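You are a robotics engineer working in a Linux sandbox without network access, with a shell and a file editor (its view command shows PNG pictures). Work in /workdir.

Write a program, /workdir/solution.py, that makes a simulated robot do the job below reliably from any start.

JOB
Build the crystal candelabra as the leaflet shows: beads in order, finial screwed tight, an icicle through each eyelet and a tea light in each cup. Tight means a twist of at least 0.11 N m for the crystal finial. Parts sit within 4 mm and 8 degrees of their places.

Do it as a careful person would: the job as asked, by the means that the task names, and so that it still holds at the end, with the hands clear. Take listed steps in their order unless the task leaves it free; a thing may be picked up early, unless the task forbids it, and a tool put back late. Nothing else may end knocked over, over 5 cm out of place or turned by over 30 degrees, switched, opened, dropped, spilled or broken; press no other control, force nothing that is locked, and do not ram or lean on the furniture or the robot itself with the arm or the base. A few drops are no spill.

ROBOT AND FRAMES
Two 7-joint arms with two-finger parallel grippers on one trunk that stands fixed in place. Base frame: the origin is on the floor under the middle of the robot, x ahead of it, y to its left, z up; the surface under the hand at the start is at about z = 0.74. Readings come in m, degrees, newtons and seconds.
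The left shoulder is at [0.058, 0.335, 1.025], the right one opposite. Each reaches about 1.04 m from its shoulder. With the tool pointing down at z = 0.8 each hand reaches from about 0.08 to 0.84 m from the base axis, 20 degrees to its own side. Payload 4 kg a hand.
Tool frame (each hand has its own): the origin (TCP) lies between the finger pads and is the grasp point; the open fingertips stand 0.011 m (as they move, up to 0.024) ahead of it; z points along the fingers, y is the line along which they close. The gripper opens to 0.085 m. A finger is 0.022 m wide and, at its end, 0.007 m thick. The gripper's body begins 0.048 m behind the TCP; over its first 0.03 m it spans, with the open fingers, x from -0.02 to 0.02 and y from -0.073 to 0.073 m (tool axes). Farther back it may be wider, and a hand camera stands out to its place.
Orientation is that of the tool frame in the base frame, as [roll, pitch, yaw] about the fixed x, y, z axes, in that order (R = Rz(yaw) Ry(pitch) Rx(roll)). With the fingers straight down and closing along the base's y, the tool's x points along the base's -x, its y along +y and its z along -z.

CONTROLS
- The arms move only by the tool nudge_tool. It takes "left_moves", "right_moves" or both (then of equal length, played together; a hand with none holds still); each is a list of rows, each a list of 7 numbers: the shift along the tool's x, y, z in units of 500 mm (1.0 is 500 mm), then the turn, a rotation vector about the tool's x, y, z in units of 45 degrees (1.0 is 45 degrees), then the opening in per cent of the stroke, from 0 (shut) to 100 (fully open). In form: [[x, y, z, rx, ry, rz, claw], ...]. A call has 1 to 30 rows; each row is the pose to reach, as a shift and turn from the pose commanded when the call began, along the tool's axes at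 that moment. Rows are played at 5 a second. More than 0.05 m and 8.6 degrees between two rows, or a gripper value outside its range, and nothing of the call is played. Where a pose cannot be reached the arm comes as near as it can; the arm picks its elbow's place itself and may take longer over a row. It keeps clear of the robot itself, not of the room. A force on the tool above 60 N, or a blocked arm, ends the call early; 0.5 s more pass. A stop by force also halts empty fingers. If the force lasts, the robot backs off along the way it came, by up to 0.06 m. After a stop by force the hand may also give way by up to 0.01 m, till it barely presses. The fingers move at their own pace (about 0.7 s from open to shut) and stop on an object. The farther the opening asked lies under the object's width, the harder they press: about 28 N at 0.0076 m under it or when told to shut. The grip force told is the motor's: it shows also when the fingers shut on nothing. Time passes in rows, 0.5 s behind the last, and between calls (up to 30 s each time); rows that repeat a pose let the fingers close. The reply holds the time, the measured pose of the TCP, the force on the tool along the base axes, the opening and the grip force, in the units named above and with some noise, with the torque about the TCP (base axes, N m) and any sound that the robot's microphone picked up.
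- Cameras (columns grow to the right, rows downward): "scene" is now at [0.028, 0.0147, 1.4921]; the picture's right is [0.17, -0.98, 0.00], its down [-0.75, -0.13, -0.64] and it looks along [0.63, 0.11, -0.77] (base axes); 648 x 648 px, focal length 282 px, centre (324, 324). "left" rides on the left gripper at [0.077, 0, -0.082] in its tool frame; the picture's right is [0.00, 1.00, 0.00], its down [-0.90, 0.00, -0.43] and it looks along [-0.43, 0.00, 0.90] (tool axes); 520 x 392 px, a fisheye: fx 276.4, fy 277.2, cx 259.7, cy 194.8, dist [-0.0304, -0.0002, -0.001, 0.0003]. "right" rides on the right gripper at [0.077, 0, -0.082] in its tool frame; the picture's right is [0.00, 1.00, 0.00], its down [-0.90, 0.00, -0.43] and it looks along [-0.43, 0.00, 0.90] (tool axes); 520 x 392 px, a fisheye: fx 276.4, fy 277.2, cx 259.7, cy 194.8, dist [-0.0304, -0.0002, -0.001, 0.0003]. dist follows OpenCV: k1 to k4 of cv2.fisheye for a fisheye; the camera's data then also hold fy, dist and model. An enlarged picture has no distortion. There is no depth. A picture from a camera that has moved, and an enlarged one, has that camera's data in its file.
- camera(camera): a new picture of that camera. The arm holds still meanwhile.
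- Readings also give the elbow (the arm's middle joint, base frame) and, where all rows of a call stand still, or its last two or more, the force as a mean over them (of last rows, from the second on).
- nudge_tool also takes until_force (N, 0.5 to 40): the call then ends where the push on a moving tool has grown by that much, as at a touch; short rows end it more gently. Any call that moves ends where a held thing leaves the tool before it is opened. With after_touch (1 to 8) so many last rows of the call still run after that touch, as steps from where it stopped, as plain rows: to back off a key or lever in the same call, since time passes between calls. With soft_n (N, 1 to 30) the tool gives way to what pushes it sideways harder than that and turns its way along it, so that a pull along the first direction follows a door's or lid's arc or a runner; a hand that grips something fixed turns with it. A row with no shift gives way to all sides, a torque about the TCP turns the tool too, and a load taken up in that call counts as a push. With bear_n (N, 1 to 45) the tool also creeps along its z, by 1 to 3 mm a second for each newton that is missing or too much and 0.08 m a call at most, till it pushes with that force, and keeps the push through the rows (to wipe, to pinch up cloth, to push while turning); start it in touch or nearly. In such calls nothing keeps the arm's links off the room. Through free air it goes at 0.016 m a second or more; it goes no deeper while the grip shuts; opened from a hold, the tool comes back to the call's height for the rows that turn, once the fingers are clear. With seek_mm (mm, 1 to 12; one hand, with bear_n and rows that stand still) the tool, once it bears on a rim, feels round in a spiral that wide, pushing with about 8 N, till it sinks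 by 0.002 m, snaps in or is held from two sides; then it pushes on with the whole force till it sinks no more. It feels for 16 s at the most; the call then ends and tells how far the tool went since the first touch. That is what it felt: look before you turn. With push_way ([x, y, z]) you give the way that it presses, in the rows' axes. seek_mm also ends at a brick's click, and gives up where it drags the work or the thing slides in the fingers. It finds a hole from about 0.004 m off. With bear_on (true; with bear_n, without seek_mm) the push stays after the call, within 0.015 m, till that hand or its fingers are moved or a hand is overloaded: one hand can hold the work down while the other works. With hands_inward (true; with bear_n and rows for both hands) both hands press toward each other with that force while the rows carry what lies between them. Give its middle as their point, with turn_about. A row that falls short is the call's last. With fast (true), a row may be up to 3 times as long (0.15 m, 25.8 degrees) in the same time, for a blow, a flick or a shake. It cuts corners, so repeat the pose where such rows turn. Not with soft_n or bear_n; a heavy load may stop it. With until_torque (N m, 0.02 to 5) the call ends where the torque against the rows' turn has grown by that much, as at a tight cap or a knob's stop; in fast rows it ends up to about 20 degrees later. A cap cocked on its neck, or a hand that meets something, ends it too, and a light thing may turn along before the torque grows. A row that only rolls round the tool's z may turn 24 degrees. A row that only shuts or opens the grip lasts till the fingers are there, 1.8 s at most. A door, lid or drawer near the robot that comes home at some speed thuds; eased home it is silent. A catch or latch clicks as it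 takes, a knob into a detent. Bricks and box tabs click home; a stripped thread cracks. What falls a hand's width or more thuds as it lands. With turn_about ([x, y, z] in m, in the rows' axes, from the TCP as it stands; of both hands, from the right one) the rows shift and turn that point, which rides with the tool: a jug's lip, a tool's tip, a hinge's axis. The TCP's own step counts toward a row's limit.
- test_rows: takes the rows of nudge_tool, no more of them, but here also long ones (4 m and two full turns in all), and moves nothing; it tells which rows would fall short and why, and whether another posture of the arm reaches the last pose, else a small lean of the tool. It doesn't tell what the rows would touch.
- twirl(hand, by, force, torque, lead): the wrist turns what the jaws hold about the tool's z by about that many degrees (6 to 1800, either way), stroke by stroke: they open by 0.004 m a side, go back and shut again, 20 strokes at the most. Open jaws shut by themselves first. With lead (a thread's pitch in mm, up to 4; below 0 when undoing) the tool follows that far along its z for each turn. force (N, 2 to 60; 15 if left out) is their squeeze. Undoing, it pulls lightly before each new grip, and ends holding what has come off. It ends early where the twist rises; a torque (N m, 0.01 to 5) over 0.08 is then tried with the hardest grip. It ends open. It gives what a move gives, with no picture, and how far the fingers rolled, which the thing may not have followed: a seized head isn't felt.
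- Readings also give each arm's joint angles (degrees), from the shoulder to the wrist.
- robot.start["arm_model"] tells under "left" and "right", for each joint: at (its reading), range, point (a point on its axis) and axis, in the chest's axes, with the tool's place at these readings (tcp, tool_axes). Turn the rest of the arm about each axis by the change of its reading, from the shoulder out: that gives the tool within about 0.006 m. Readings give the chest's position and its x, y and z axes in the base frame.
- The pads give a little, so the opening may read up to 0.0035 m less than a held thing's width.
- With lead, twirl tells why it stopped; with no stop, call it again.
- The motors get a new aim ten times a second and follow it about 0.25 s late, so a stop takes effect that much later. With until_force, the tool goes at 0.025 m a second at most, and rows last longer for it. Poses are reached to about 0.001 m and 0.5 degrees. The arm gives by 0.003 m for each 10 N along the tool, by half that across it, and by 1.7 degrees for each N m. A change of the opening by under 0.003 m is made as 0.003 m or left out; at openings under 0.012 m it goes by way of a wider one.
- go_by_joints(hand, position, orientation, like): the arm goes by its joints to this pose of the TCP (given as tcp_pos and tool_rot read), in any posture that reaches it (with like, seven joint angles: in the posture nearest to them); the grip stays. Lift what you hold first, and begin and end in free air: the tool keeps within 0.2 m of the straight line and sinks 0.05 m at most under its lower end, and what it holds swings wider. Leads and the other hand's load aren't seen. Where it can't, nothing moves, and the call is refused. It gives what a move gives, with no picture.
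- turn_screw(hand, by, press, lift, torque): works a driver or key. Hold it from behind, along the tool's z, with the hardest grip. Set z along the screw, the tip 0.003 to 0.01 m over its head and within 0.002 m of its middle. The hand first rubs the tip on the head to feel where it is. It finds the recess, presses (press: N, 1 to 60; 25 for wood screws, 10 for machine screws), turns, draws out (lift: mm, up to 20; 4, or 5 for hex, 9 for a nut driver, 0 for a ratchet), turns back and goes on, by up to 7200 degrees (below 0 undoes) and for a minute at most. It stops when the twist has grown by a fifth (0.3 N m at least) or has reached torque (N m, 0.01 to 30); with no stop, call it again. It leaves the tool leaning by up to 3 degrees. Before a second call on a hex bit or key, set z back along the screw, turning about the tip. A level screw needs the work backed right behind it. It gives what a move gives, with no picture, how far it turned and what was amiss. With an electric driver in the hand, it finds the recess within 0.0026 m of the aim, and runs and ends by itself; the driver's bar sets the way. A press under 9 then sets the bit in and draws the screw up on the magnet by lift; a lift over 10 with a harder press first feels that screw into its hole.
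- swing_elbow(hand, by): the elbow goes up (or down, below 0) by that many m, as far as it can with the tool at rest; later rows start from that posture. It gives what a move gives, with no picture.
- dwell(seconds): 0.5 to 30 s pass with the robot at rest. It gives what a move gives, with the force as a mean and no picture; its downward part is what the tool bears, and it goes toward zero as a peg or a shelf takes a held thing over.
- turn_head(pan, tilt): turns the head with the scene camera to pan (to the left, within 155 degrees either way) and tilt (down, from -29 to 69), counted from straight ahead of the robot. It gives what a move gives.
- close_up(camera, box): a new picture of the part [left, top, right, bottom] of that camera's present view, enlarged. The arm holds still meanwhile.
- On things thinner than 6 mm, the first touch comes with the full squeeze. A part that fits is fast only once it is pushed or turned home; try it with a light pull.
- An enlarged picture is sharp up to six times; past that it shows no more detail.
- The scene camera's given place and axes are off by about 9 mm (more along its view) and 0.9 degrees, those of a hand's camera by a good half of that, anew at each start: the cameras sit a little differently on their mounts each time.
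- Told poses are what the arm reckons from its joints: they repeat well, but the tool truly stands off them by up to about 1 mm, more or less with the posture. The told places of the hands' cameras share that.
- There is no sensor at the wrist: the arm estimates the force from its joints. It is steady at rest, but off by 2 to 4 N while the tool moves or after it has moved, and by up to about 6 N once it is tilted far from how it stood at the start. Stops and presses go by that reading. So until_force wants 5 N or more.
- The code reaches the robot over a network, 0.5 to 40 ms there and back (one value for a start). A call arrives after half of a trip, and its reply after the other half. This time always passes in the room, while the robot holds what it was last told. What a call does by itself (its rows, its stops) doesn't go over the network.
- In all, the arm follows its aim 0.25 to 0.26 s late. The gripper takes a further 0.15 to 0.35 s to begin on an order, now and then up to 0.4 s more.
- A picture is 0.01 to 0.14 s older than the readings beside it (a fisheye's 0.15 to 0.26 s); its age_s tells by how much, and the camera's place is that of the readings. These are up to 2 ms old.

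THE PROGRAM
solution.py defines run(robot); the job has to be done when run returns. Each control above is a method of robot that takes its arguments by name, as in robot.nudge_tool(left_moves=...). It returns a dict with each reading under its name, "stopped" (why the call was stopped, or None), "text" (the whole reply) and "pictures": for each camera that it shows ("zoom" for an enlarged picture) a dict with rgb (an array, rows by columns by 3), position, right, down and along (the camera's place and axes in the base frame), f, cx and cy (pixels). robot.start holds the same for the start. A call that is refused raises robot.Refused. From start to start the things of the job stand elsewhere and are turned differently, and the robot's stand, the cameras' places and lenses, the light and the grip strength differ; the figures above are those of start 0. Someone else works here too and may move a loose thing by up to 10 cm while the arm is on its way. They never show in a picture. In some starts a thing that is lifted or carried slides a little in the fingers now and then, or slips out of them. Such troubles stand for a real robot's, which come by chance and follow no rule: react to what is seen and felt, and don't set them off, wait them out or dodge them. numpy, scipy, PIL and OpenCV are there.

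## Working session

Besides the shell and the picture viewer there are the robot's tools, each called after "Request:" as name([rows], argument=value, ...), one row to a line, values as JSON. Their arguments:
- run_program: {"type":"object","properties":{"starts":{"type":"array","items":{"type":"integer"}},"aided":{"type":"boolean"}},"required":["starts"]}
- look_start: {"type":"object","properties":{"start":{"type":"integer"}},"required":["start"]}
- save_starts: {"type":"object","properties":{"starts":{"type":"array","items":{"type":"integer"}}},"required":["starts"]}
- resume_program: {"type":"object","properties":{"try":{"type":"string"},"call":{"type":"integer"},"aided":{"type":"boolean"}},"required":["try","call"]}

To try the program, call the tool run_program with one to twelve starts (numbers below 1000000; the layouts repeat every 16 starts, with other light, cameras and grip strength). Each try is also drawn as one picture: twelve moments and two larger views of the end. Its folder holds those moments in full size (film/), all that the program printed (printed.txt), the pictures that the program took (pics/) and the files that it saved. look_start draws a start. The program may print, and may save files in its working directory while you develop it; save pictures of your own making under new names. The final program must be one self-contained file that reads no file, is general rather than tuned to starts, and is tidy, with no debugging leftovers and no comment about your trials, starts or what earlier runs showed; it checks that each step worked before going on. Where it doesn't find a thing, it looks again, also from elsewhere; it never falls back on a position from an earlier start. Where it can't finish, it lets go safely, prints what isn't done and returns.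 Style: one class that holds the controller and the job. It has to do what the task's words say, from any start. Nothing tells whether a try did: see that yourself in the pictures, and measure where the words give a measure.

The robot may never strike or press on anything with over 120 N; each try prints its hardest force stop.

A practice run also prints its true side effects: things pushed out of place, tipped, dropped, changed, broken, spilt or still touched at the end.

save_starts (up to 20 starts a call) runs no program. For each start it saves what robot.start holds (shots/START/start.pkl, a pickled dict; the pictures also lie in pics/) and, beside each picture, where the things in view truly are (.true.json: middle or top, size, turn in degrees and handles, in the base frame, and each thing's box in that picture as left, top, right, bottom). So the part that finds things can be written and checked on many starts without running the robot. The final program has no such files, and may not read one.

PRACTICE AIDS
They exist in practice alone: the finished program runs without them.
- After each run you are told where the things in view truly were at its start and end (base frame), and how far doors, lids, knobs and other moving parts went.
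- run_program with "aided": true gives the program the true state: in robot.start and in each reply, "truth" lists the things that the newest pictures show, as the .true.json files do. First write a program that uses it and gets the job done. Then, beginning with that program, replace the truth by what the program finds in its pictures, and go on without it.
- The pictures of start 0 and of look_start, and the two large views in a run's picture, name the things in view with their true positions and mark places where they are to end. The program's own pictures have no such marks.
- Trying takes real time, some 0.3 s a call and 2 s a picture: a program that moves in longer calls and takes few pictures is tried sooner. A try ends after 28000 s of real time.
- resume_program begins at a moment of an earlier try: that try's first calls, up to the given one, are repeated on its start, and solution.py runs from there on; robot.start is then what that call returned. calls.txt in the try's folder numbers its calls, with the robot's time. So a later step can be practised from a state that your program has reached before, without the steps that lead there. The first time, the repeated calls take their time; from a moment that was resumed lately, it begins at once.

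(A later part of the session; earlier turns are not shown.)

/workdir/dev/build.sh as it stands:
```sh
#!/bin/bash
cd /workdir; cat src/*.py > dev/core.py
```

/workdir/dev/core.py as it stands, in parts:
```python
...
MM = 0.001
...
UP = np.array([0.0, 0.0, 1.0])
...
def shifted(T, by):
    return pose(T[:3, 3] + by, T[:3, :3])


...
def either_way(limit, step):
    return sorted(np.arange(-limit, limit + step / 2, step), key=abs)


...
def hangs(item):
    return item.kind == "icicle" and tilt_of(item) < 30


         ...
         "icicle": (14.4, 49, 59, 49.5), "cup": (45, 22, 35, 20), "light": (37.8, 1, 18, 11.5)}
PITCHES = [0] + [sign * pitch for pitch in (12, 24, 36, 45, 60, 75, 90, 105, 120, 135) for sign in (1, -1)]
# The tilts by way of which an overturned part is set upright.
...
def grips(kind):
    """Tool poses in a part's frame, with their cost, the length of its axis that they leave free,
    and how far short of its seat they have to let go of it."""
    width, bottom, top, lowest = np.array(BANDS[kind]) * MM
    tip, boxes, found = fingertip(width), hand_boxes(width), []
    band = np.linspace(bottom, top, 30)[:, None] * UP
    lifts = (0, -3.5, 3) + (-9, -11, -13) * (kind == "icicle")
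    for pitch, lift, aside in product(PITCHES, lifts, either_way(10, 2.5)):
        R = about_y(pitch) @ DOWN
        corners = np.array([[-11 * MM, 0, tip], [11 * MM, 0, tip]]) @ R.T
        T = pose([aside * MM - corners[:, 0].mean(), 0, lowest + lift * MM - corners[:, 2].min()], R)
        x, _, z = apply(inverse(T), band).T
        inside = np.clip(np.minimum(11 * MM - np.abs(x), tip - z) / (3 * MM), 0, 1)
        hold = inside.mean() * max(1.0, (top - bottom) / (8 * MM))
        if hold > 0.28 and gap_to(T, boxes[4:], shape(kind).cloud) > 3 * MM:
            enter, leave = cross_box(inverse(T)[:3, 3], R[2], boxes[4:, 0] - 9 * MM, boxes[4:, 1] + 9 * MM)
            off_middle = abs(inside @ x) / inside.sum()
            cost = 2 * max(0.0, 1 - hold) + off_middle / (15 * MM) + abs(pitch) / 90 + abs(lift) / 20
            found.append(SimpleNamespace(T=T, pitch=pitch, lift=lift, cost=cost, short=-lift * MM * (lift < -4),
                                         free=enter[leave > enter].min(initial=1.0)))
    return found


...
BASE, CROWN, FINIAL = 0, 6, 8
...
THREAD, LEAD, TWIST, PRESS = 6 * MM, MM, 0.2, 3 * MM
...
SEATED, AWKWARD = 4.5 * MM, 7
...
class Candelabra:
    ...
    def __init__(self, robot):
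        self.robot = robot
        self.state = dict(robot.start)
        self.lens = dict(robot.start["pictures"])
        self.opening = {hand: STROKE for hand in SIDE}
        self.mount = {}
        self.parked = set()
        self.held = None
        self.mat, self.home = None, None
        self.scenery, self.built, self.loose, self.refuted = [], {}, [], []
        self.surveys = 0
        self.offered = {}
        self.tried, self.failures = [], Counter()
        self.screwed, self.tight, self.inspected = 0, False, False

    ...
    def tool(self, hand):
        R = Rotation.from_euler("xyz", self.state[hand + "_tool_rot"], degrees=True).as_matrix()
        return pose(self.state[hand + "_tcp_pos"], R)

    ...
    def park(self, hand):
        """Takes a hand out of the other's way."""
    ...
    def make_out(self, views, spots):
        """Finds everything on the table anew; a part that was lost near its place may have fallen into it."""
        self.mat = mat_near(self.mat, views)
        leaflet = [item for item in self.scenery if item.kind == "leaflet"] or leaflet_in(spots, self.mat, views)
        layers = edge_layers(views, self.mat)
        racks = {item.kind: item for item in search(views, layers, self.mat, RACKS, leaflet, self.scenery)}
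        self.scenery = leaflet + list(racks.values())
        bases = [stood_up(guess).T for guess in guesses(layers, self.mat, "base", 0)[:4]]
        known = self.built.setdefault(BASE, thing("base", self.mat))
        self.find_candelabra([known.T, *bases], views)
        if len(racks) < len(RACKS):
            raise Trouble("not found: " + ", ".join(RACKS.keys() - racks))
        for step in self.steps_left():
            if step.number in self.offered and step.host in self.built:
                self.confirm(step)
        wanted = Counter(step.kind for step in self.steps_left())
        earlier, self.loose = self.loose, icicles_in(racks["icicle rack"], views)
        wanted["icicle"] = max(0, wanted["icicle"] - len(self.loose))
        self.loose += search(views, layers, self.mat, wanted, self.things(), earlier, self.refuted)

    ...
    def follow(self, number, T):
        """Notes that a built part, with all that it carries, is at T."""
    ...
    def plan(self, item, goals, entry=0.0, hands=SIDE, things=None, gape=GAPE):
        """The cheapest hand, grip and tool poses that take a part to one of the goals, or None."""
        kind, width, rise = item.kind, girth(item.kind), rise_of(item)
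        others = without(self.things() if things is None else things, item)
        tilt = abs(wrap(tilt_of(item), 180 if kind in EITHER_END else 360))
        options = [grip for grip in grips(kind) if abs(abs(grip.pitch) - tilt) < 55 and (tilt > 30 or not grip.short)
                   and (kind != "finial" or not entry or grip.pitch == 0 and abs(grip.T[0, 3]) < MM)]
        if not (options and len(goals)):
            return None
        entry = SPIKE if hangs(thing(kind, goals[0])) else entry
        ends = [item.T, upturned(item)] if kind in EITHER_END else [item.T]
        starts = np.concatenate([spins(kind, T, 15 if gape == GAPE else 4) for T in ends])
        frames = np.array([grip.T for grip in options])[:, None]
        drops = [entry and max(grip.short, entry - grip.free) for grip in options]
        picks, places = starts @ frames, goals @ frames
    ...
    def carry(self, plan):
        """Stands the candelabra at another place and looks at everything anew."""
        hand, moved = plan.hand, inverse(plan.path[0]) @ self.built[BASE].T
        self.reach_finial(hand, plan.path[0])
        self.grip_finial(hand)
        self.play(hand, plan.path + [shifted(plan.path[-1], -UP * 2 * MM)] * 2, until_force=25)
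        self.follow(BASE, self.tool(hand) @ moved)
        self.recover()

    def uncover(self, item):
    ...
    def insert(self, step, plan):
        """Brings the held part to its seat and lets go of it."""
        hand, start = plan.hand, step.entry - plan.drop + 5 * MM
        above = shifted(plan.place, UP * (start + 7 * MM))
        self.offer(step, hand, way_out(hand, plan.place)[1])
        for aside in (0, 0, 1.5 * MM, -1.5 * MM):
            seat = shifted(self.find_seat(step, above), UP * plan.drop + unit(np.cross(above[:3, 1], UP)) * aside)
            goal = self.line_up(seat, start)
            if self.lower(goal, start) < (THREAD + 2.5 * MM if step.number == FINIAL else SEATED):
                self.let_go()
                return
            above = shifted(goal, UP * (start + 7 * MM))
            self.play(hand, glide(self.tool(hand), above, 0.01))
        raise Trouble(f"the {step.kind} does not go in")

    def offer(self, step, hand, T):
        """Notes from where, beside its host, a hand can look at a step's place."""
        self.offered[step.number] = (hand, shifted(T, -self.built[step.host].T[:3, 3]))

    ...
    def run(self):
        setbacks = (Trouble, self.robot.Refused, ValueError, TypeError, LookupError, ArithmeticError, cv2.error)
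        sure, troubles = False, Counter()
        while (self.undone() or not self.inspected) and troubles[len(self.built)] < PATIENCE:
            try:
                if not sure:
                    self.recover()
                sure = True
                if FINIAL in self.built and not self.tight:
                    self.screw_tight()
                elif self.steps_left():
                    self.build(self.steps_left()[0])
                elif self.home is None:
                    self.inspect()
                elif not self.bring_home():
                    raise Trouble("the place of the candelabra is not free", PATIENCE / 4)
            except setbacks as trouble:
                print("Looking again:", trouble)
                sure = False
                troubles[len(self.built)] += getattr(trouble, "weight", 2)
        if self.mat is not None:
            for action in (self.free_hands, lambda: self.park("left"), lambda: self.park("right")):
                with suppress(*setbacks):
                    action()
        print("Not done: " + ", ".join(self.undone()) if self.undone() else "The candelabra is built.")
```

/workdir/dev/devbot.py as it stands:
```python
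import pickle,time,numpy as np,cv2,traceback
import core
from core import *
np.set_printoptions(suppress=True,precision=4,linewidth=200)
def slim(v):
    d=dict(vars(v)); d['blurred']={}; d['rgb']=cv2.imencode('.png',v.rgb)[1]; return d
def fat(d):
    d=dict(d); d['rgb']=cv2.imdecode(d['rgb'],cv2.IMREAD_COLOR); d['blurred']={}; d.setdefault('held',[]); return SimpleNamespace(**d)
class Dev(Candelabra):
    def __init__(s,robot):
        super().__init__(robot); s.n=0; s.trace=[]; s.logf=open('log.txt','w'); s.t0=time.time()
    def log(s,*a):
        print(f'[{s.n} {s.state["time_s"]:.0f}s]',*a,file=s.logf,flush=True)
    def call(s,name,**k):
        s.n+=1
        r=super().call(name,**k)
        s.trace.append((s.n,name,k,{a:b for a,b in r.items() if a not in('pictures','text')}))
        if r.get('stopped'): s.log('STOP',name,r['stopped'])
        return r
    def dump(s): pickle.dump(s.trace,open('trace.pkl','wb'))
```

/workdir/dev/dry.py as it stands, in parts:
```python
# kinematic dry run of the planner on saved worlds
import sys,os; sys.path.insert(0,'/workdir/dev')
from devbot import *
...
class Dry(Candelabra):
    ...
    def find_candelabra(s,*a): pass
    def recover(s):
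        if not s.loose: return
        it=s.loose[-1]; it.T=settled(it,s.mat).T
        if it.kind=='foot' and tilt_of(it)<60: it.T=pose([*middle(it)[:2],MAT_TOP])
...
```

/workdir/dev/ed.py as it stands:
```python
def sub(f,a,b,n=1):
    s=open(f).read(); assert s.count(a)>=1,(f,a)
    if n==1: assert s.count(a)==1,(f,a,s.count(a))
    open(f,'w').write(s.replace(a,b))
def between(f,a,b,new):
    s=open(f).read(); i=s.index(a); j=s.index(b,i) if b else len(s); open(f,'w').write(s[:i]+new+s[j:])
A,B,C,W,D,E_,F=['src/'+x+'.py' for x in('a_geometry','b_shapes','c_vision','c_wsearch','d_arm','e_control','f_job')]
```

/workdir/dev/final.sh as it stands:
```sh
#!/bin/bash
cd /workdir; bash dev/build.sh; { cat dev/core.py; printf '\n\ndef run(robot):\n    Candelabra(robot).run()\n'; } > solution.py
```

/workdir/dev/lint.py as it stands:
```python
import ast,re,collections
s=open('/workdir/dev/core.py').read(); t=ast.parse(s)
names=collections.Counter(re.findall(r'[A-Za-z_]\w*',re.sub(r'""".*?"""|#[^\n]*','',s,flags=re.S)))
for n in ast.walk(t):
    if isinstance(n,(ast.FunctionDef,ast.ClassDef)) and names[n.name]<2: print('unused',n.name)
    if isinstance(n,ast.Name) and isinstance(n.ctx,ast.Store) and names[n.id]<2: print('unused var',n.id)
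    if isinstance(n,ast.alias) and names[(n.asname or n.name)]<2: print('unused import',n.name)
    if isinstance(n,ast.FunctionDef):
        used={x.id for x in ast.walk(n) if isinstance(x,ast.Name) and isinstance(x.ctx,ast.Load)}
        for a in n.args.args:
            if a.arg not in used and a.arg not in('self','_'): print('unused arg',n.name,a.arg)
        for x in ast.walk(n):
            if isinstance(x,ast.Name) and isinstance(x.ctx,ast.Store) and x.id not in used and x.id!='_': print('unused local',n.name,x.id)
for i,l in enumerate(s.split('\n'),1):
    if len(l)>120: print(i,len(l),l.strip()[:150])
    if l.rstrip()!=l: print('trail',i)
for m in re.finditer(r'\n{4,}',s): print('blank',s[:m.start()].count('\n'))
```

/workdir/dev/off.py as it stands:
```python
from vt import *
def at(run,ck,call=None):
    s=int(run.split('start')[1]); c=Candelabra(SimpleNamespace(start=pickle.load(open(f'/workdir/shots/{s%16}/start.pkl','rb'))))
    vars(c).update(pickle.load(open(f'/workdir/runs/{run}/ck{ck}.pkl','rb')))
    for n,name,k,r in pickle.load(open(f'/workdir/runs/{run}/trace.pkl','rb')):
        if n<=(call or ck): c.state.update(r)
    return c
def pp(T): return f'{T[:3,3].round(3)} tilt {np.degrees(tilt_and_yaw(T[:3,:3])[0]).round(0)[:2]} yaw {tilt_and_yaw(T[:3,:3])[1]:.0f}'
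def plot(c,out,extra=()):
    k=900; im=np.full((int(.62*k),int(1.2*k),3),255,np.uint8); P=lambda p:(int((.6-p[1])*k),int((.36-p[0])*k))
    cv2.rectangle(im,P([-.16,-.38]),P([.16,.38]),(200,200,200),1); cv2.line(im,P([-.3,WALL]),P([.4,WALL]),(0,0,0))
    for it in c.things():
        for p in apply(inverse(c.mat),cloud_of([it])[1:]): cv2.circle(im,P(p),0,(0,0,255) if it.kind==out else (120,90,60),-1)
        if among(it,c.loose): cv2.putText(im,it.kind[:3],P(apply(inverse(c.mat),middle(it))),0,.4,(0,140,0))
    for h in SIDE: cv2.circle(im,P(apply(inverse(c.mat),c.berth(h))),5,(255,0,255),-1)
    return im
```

```bash
cd /workdir; grep -h -B3 "lower left" runs/029_start7[148]/log.txt runs/029_start8[034]/log.txt | grep -A2 "check_grip light" | grep "lower left" | awk '{print $5}' | sort -n | tr '\n' ' '; echo; cat > /tmp/e1.py <<'E'
import sys; sys.path.insert(0,'/workdir/dev')
from ed import *
sub(D,'''    lifts = (0, -3.5, 3) + (-9, -11, -13) * (kind == "icicle")
    for pitch, lift, aside in product(PITCHES, lifts, either_way(10, 2.5)):''','''    for pitch, lift, aside in product(PITCHES, (0, -3.5, 3, *DEEPER.get(kind, ())), either_way(10, 2.5)):''')
sub(D,'''PITCHES = ''','''# Grips that reach lower than that hold more surely; the part then slides the last bit into its seat by itself.
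DEEPER = {"icicle": (-9, -11, -13), "light": (-4.5,)}
PITCHES = ''')
sub(F,'''        above = shifted(plan.place, UP * (start + 7 * MM))
        self.offer(''','''        above = shifted(plan.place, UP * (start + 7 * MM))
        seated = THREAD + 2.5 * MM if step.number == FINIAL else min(SEATED, (step.entry - plan.drop) / 2)
        self.offer(''')
sub(F,'''< (THREAD + 2.5 * MM if step.number == FINIAL else SEATED):''','''< seated:''')
sub(F,'''        self.follow(BASE, self.tool(hand) @ moved)
        self.recover()''','''        self.follow(BASE, self.tool(hand) @ moved)
        self.trail = [T @ moved for T in plan.path[::2]]
        self.recover()''')
sub(F,'''"""Stands the candelabra at another place and looks at everything anew."""''','''"""Stands the candelabra at another place and looks for it there and all along its way."""''')
sub(E_,'''        self.mat, self.home = None, None
''','''        self.mat, self.home, self.trail = None, None, []
''')
sub(E_,'''        self.find_candelabra([known.T, *bases], views)
''','''        self.find_candelabra([known.T, *bases, *self.trail], views)
        self.trail = []
''')
sub(F,'''            for action in (self.free_hands, lambda: self.park("left"), lambda: self.park("right")):
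''','''            for action in (self.free_hands, self.bring_home, self.free_hands,
                           lambda: self.park("left"), lambda: self.park("right")):
''')
E
python /tmp/e1.py; bash dev/build.sh; (python dev/dry.py 0 1 2 3 4 5 6 7 > o1.txt 2>&1 &); python dev/dry.py 8 9 10 11 12 13 14 15 > o2.txt 2>&1; sleep 15; cat o1.txt o2.txt | python -c "
import sys
for l in sys.stdin:
    p=l.strip().split(' | '); print(' '.join(p[0].split()[:1]+p[0].split()[7:13]),' | '.join(x.replace('light','') for x in p if 'light' in x or 'TROUBLE' in x))"
```

```text
-1.2 -0.9 -0.8 -0.7 -0.7 -0.6 -0.6 -0.6 -0.6 -0.5 -0.5 -0.5 -0.5 -0.4 -0.4 -0.4 -0.3 -0.1 -0.1 -0.0 0.1 0.1 0.1 0.4 1.0 
0 gap 0.084 fixes 8 j24 n23 :l0 2.6 | :l0 2.1 | :r-12(12,12) 2.8 | @15:l-24(9,24) 3.5
1 gap 0.179 fixes 7 j23 n21 :r12(12,12) 2.7 | @17:l0(17,0) 2.3 | :r-12(12,12) 2.5 | @21:r0(21,0) 2.6
2 gap 0.146 fixes 7 j26 n21 :r12(12,12) 3.0 | :l0 2.0 | :l0 2.3 | @22:r-24(2,24) 3.5
3 gap 0.076 fixes 210 j17 n24 :r12(12,12) 3.2 | :l0 2.2 | @18:l-24(6,24) 3.4 | >@19:l-24(5,24) 2.5 | :r12(12,12) 2.6
4 gap 0.105 fixes 7 j20 n23 @22:l0(22,0) 2.3 | :l-12(12,12) 2.9 | :l12(12,12) 3.5 | @17:l-24(13,24) 4.1
5 gap 0.140 fixes 5 j30 n21 :r12(12,12) 3.3 | :l0 2.2 | @22:l0(22,0) 2.2 | :l12(12,12) 3.6
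6 gap 0.089 fixes 104 j26 n21 :r0 2.1 | @18:l0(18,0) 2.0 | @16:l-24(8,24) 3.8 | @25:l-36(11,36) 4.1
7 gap 0.082 fixes 6 j10 n22 :r0 1.8 | :l0 2.0 | @14:l0(14,0) 2.0 | @19:l0(19,0) 3.3
8 gap 0.109 fixes 6 j-3 n23 :l0 2.4 | :l0 2.2 | :l0 2.8 | @15:l0(15,0) 3.3
9 gap 0.088 fixes 4 j36 n22 @24:r12(12,12) 3.2 | :l0 1.7 | :l0 1.8 | :l12(12,12) 3.0
10 gap 0.077 fixes 8 j28 n22 :l-24(24,24) 4.2 | @18:l-36(18,36) 4.1 | @25:l-36(11,36) 4.3 | @22:l-36(14,36) 4.2
11 gap 0.073 fixes 208 j19 n22 :l0 2.8 | :l-12(12,12) 2.7 | @18:l-36(18,36) 4.2 | :l-24(24,24) 4.3
12 gap 0.096 fixes 7 j30 n21 :r12(12,12) 2.7 | :l0 1.6 | :l0 1.8 | @24:l-24(0,24) 3.7
13 gap 0.075 fixes 104 j19 n22 :r12(12,12) 2.7 | :l0 2.3 | :l0 1.7 | @17:l12(5,12) 3.0
14 gap 0.106 fixes 10 j22 n22 :l0 1.9 | :l0 2.0 | :l0 2.4 | @21:l24(3,24) 3.8
15 gap 0.078 fixes 5 j12 n23 :r0 2.0 | :l0 1.8 | :l0 1.8 | @23:l-24(1,24) 3.7
```

```bash
cd /workdir; cat > /tmp/e1.py <<'E'
import sys; sys.path.insert(0,'/workdir/dev')
from ed import *
sub(F,'''        options = [grip for grip in grips(kind) if abs(abs(grip.pitch) - tilt) < 55 and (tilt > 30 or not grip.short)
''','''        options = [grip for grip in grips(kind) if abs(abs(grip.pitch) - tilt) < 55 and not (grip.short and hangs(item))
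''')
E
python /tmp/e1.py; bash dev/build.sh; (python dev/dry.py 0 1 2 3 4 5 6 7 > o1.txt 2>&1 &); python dev/dry.py 8 9 10 11 12 13 14 15 > o2.txt 2>&1; sleep 15; cat o1.txt o2.txt | python -c "
import sys
for l in sys.stdin:
    p=l.strip().split(' | '); print(' '.join(p[0].split()[:1]+p[0].split()[8:9]),' | '.join(x.replace('light','') for x in p if 'light' in x or 'TROUBLE' in x))"; awk 'length>120' dev/core.py; python dev/lint.py
```

```text
0 0.084 :l-12(12,12)d5 1.9 | :l0d5 1.5 | :r-12(12,12)d5 2.0 | @15:l-24(9,24)d5 2.7
1 0.179 :r12(12,12)d5 1.8 | :r-12(12,12)d5 1.8 | @21:r12(9,12)d5 1.8 | @17:l24(7,24)d5 2.6
2 0.146 :r12(12,12)d5 2.2 | :l0d5 1.5 | :l-12(12,12)d5 1.9 | @22:r-24(2,24)d5 2.7
3 0.076 :r12(12,12)d5 2.3 | :l0d5 1.7 | @18:l-24(6,24)d5 2.6 | >@19:l-24(5,24) 2.4 | :r12(12,12)d5 1.7
4 0.105 @22:l0(22,0)d5 1.9 | :l-12(12,12)d5 2.0 | :l12(12,12)d5 2.7 | @17:l-24(13,24)d5 3.2
5 0.140 :r12(12,12)d5 2.4 | :l0d5 1.7 | @22:l0(22,0)d5 1.7 | :l12(12,12)d5 2.8
6 0.089 :r0d5 1.6 | @18:l0(18,0)d5 1.5 | @16:l-24(8,24)d5 3.0 | @25:l-36(11,36)d5 3.2
7 0.082 :r0d5 1.3 | :l0d5 1.6 | @14:l0(14,0)d5 1.5 | @19:l-24(5,24)d5 2.7
8 0.109 :l-12(12,12)d5 1.9 | :l0d5 1.7 | :l-12(12,12)d5 1.9 | @15:l-24(9,24)d5 2.6
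9 0.088 @24:r12(12,12)d5 2.3 | :l0d5 1.2 | :l0d5 1.3 | :l12(12,12)d5 2.2
10 0.077 :l-24(24,24)d5 3.2 | @18:l-36(18,36)d5 3.2 | @25:l-36(11,36)d5 3.4 | @22:l-36(14,36)d5 3.3
11 0.073 :r12(12,12)d5 2.1 | :l-12(12,12)d5 1.9 | @18:l-36(18,36)d5 3.3 | :l-24(24,24)d5 3.3
12 0.096 :r12(12,12)d5 1.8 | :l0d5 1.2 | :l0d5 1.3 | @24:l-24(0,24)d5 2.9
13 0.075 :r12(12,12)d5 1.8 | :r12(12,12)d5 1.8 | :l0d5 1.3 | @17:l12(5,12)d5 2.1
14 0.106 :l0d5 1.4 | :l0d5 1.5 | :l-12(12,12)d5 1.8 | @21:l-24(3,24)d5 2.9
15 0.078 :r0d5 1.6 | :l0d5 1.3 | :l0d5 1.3 | @23:l-24(1,24)d5 2.9
unused Candelabra
unused run
```

```bash
cd /workdir; cat dev/dryfall.py | head -8 | cut -c1-220; (timeout 200 python dev/dryfall.py 11 light@90 > /tmp/f1.txt 2>&1 &); S=0.08 timeout 200 python dev/drymap.py 11 light@90; sleep 3; cat /tmp/f1.txt | cut -c1-400
```

```text
# dry run of single steps with the part fallen in odd ways: python dev/dryfall.py world...
from dry import *
import copy
from off import plot
core.print=lambda *a:None
CASES=[('foot',128),('foot',180),('bead',90),('spacer',90),('ball',45),('ball',90),('icicle',86),('icicle',86),('icicle',-86),('cup',67),('cup',90),('cup',180),('light',90),('light',135)]
if os.environ.get('K'): CASES=[c for c in CASES if c[0] in os.environ['K']]
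for n in map(int,sys.argv[1:]):
 0.10 #    2C   2    
 0.02 #    #'   3P   
-0.06 2    2P   #    
```

```bash
cd /workdir; (K=light timeout 150 python dev/dryfall.py 11 3 > /tmp/f1.txt 2>&1 &); K=light timeout 150 python dev/dryfall.py 10 6 | cut -c1-300; sleep 8; cat /tmp/f1.txt | cut -c1-300; bash dev/final.sh; cp solution.py /tmp/versions/v046.py; cp -r src /tmp/versions/src046; python -c "import solution; print('ok')"
```

```text
10 light@90 ok 2 | light@135 ok 3P
6 light@90 ok 2 | light@135 ok 2
11 light@90 ok 1 | light@135 ok 2
3 light@90 ok 2 | light@135 ok 2
ball@45 ok 1 | ball@90 ok 1 | icicle@86 ok 2 | icicle@86 ok 2 | icicle@-86 ok 2 | cup@67 ok 2 | cup@90 ok 2 | cup@180 ok 3 | light@90 ok 1 | light@135 ok 2
Traceback (most recent call last):
  File "/workdir/dev/dryfall.py", line 8, in <module>
    for n in map(int,sys.argv[1:]):
             ~~~^^^^^^^^^^^^^^^^^^
ValueError: invalid literal for int() with base 10: 'light@90'
ok
```

Request:
run_program(starts=[124,139])

```text
start 124: the program ran to its end; ended at 1279 s after 885 calls; force stops 0; side effects: none; picture: runs/046_start124/film.png
truly, at the start (base frame, m): candelabra base middle [0.6, -0.011, 0.84], turned -99.0 degrees; silver stem foot middle [0.726, -0.045, 0.761], turned 58.0 degrees; teal crystal bead middle [0.576, -0.107, 0.762], turned -13.0 degrees; rhinestone spacer middle [0.718, -0.108, 0.753], turned -94.0 degrees; clear crystal ball middle [0.68, -0.303, 0.767], turned -129.0 degrees; rhinestone spacer middle [0.596, -0.213, 0.753], turned -136.0 degrees; candelabra crown middle [0.723, 0.3, 0.757], turned 88.0 degrees; teal crystal bead middle [0.412, -0.225, 0.762], turned 166.0 degrees; crystal peg cup middle [0.475, -0.016, 0.765], turned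 147.0 degrees; gold tea light middle [0.616, 0.169, 0.767], turned -89.0 degrees; teal icicle middle [0.59, 0.105, 0.787], turned -99.0 degrees; crystal peg cup middle [0.398, -0.105, 0.757], turned -6.0 degrees; gold tea light middle [0.452, 0.278, 0.765], turned -142.0 degrees; teal icicle middle [0.631, 0.098, 0.787], turned -99.0 degrees; crystal peg cup middle [0.588, -0.401, 0.757], turned -11.0 degrees; gold tea light middle [0.473, 0.194, 0.767], turned -176.0 degrees
truly, at the end (base frame, m): candelabra base middle [0.6, -0.011, 0.84], turned -99.0 degrees; silver stem foot middle [0.6, -0.012, 0.774], turned 67.0 degrees; teal crystal bead middle [0.6, -0.012, 0.801], turned -5.0 degrees; rhinestone spacer middle [0.6, -0.011, 0.868], turned -83.0 degrees; clear crystal ball middle [0.6, -0.012, 0.844], turned -93.0 degrees; rhinestone spacer middle [0.6, -0.012, 0.82], turned -100.0 degrees; candelabra crown middle [0.6, -0.011, 0.882], turned 81.0 degrees; teal crystal bead middle [0.6, -0.012, 0.905], turned -74.0 degrees; crystal peg cup middle [0.613, 0.066, 0.893], turned 170.0 degrees; gold tea light middle [0.612, 0.065, 0.92], turned -91.0 degrees; teal icicle middle [0.536, -0.056, 0.865], turned -110.0 degrees; crystal peg cup middle [0.677, -0.024, 0.893], turned 94.0 degrees; gold tea light middle [0.587, -0.088, 0.92], turned -48.0 degrees; teal icicle middle [0.555, 0.052, 0.865], turned -89.0 degrees; crystal peg cup middle [0.523, 0.001, 0.893], turned 25.0 degrees; gold tea light middle [0.677, -0.024, 0.92], turned 124.0 degrees
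The candelabra is built.

start 139: the program ran to its end; ended at 1440 s after 1119 calls; force stops 0; side effects: none; picture: runs/046_start139/film.png
truly, at the start (base frame, m): candelabra base middle [0.465, 0.04, 0.84], turned -93.0 degrees; silver stem foot middle [0.564, 0.001, 0.761], turned 89.0 degrees; teal crystal bead middle [0.424, -0.129, 0.762], turned 170.0 degrees; rhinestone spacer middle [0.617, 0.058, 0.749], turned -17.0 degrees; clear crystal ball middle [0.552, -0.212, 0.767], turned -156.0 degrees; rhinestone spacer middle [0.468, -0.266, 0.753], turned -80.0 degrees; candelabra crown middle [0.512, 0.293, 0.757], turned -93.0 degrees; teal crystal bead middle [0.295, 0.009, 0.762], turned -18.0 degrees; crystal peg cup middle [0.316, -0.331, 0.759], turned 14.0 degrees; gold tea light middle [0.298, 0.139, 0.767], turned 1.0 degrees; teal icicle middle [0.443, 0.154, 0.787], turned -93.0 degrees; crystal peg cup middle [0.359, 0.081, 0.765], turned 167.0 degrees; gold tea light middle [0.348, 0.248, 0.767], turned -11.0 degrees; teal icicle middle [0.485, 0.152, 0.787], turned -93.0 degrees; crystal peg cup middle [0.316, -0.14, 0.762], turned -83.0 degrees; gold tea light middle [0.283, 0.271, 0.764], turned -169.0 degrees
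truly, at the end (base frame, m): candelabra base middle [0.465, 0.039, 0.84], turned -93.0 degrees; silver stem foot middle [0.465, 0.039, 0.774], turned -137.0 degrees; teal crystal bead middle [0.465, 0.039, 0.905], turned -169.0 degrees; rhinestone spacer middle [0.465, 0.038, 0.82], turned -21.0 degrees; clear crystal ball middle [0.465, 0.038, 0.844], turned -78.0 degrees; rhinestone spacer middle [0.465, 0.039, 0.868], turned -33.0 degrees; candelabra crown middle [0.465, 0.039, 0.882], turned 175.0 degrees; teal crystal bead middle [0.465, 0.039, 0.801], turned -12.0 degrees; crystal peg cup middle [0.459, -0.039, 0.893], turned -147.0 degrees; gold tea light middle [0.544, 0.031, 0.92], turned -28.0 degrees; teal icicle middle [0.406, -0.011, 0.865], turned -126.0 degrees; crystal peg cup middle [0.543, 0.032, 0.893], turned -169.0 degrees; gold tea light middle [0.472, 0.117, 0.92], turned -6.0 degrees; teal icicle middle [0.516, -0.021, 0.865], turned -105.0 degrees; crystal peg cup middle [0.471, 0.117, 0.893], turned -149.0 degrees; gold tea light middle [0.387, 0.045, 0.92], turned -136.0 degrees
Looking again: the ball is not where it was
Looking again: the cup slipped out
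The candelabra is built.
```

```bash
cd /workdir; cmp solution.py /tmp/versions/v046.py && echo same; for r in runs/045_* runs/046_*; do echo $r $(stat -c %y $r/solution.py | cut -c12-19) $(stat -c %y $r/pics/000_left.png | cut -c12-19) $(stat -c %y $r/film.png | cut -c12-19); done; ps aux --sort=-%cpu | head -4 | cut -c1-150
```

```text
same
runs/045_start118 23:44:13 00:00:00 00:00:00
runs/045_start119 23:44:37 00:00:00 00:00:00
runs/045_start120 23:44:12 00:00:00 00:00:00
runs/045_start121 23:44:13 00:00:00 00:00:00
runs/045_start122 23:44:12 00:00:00 00:00:00
runs/045_start123 23:44:35 00:00:00 00:00:00
runs/046_start124 01:19:02 00:00:00 00:00:00
runs/046_start139 01:19:02 00:00:00 00:00:00
USER       PID %CPU %MEM    VSZ   RSS TTY      STAT START   TIME COMMAND
root         1  0.4  0.3  64792 12788 ?        S<Ll Jan04   1:30 /process_api --firecracker-init --addr 0.0.0.0:2024 --max-ws-buffer-size 32768 --bloc
root      5522  0.0  0.0      0     0 ?        I    00:59   0:01 [kworker/1:2-events]
```

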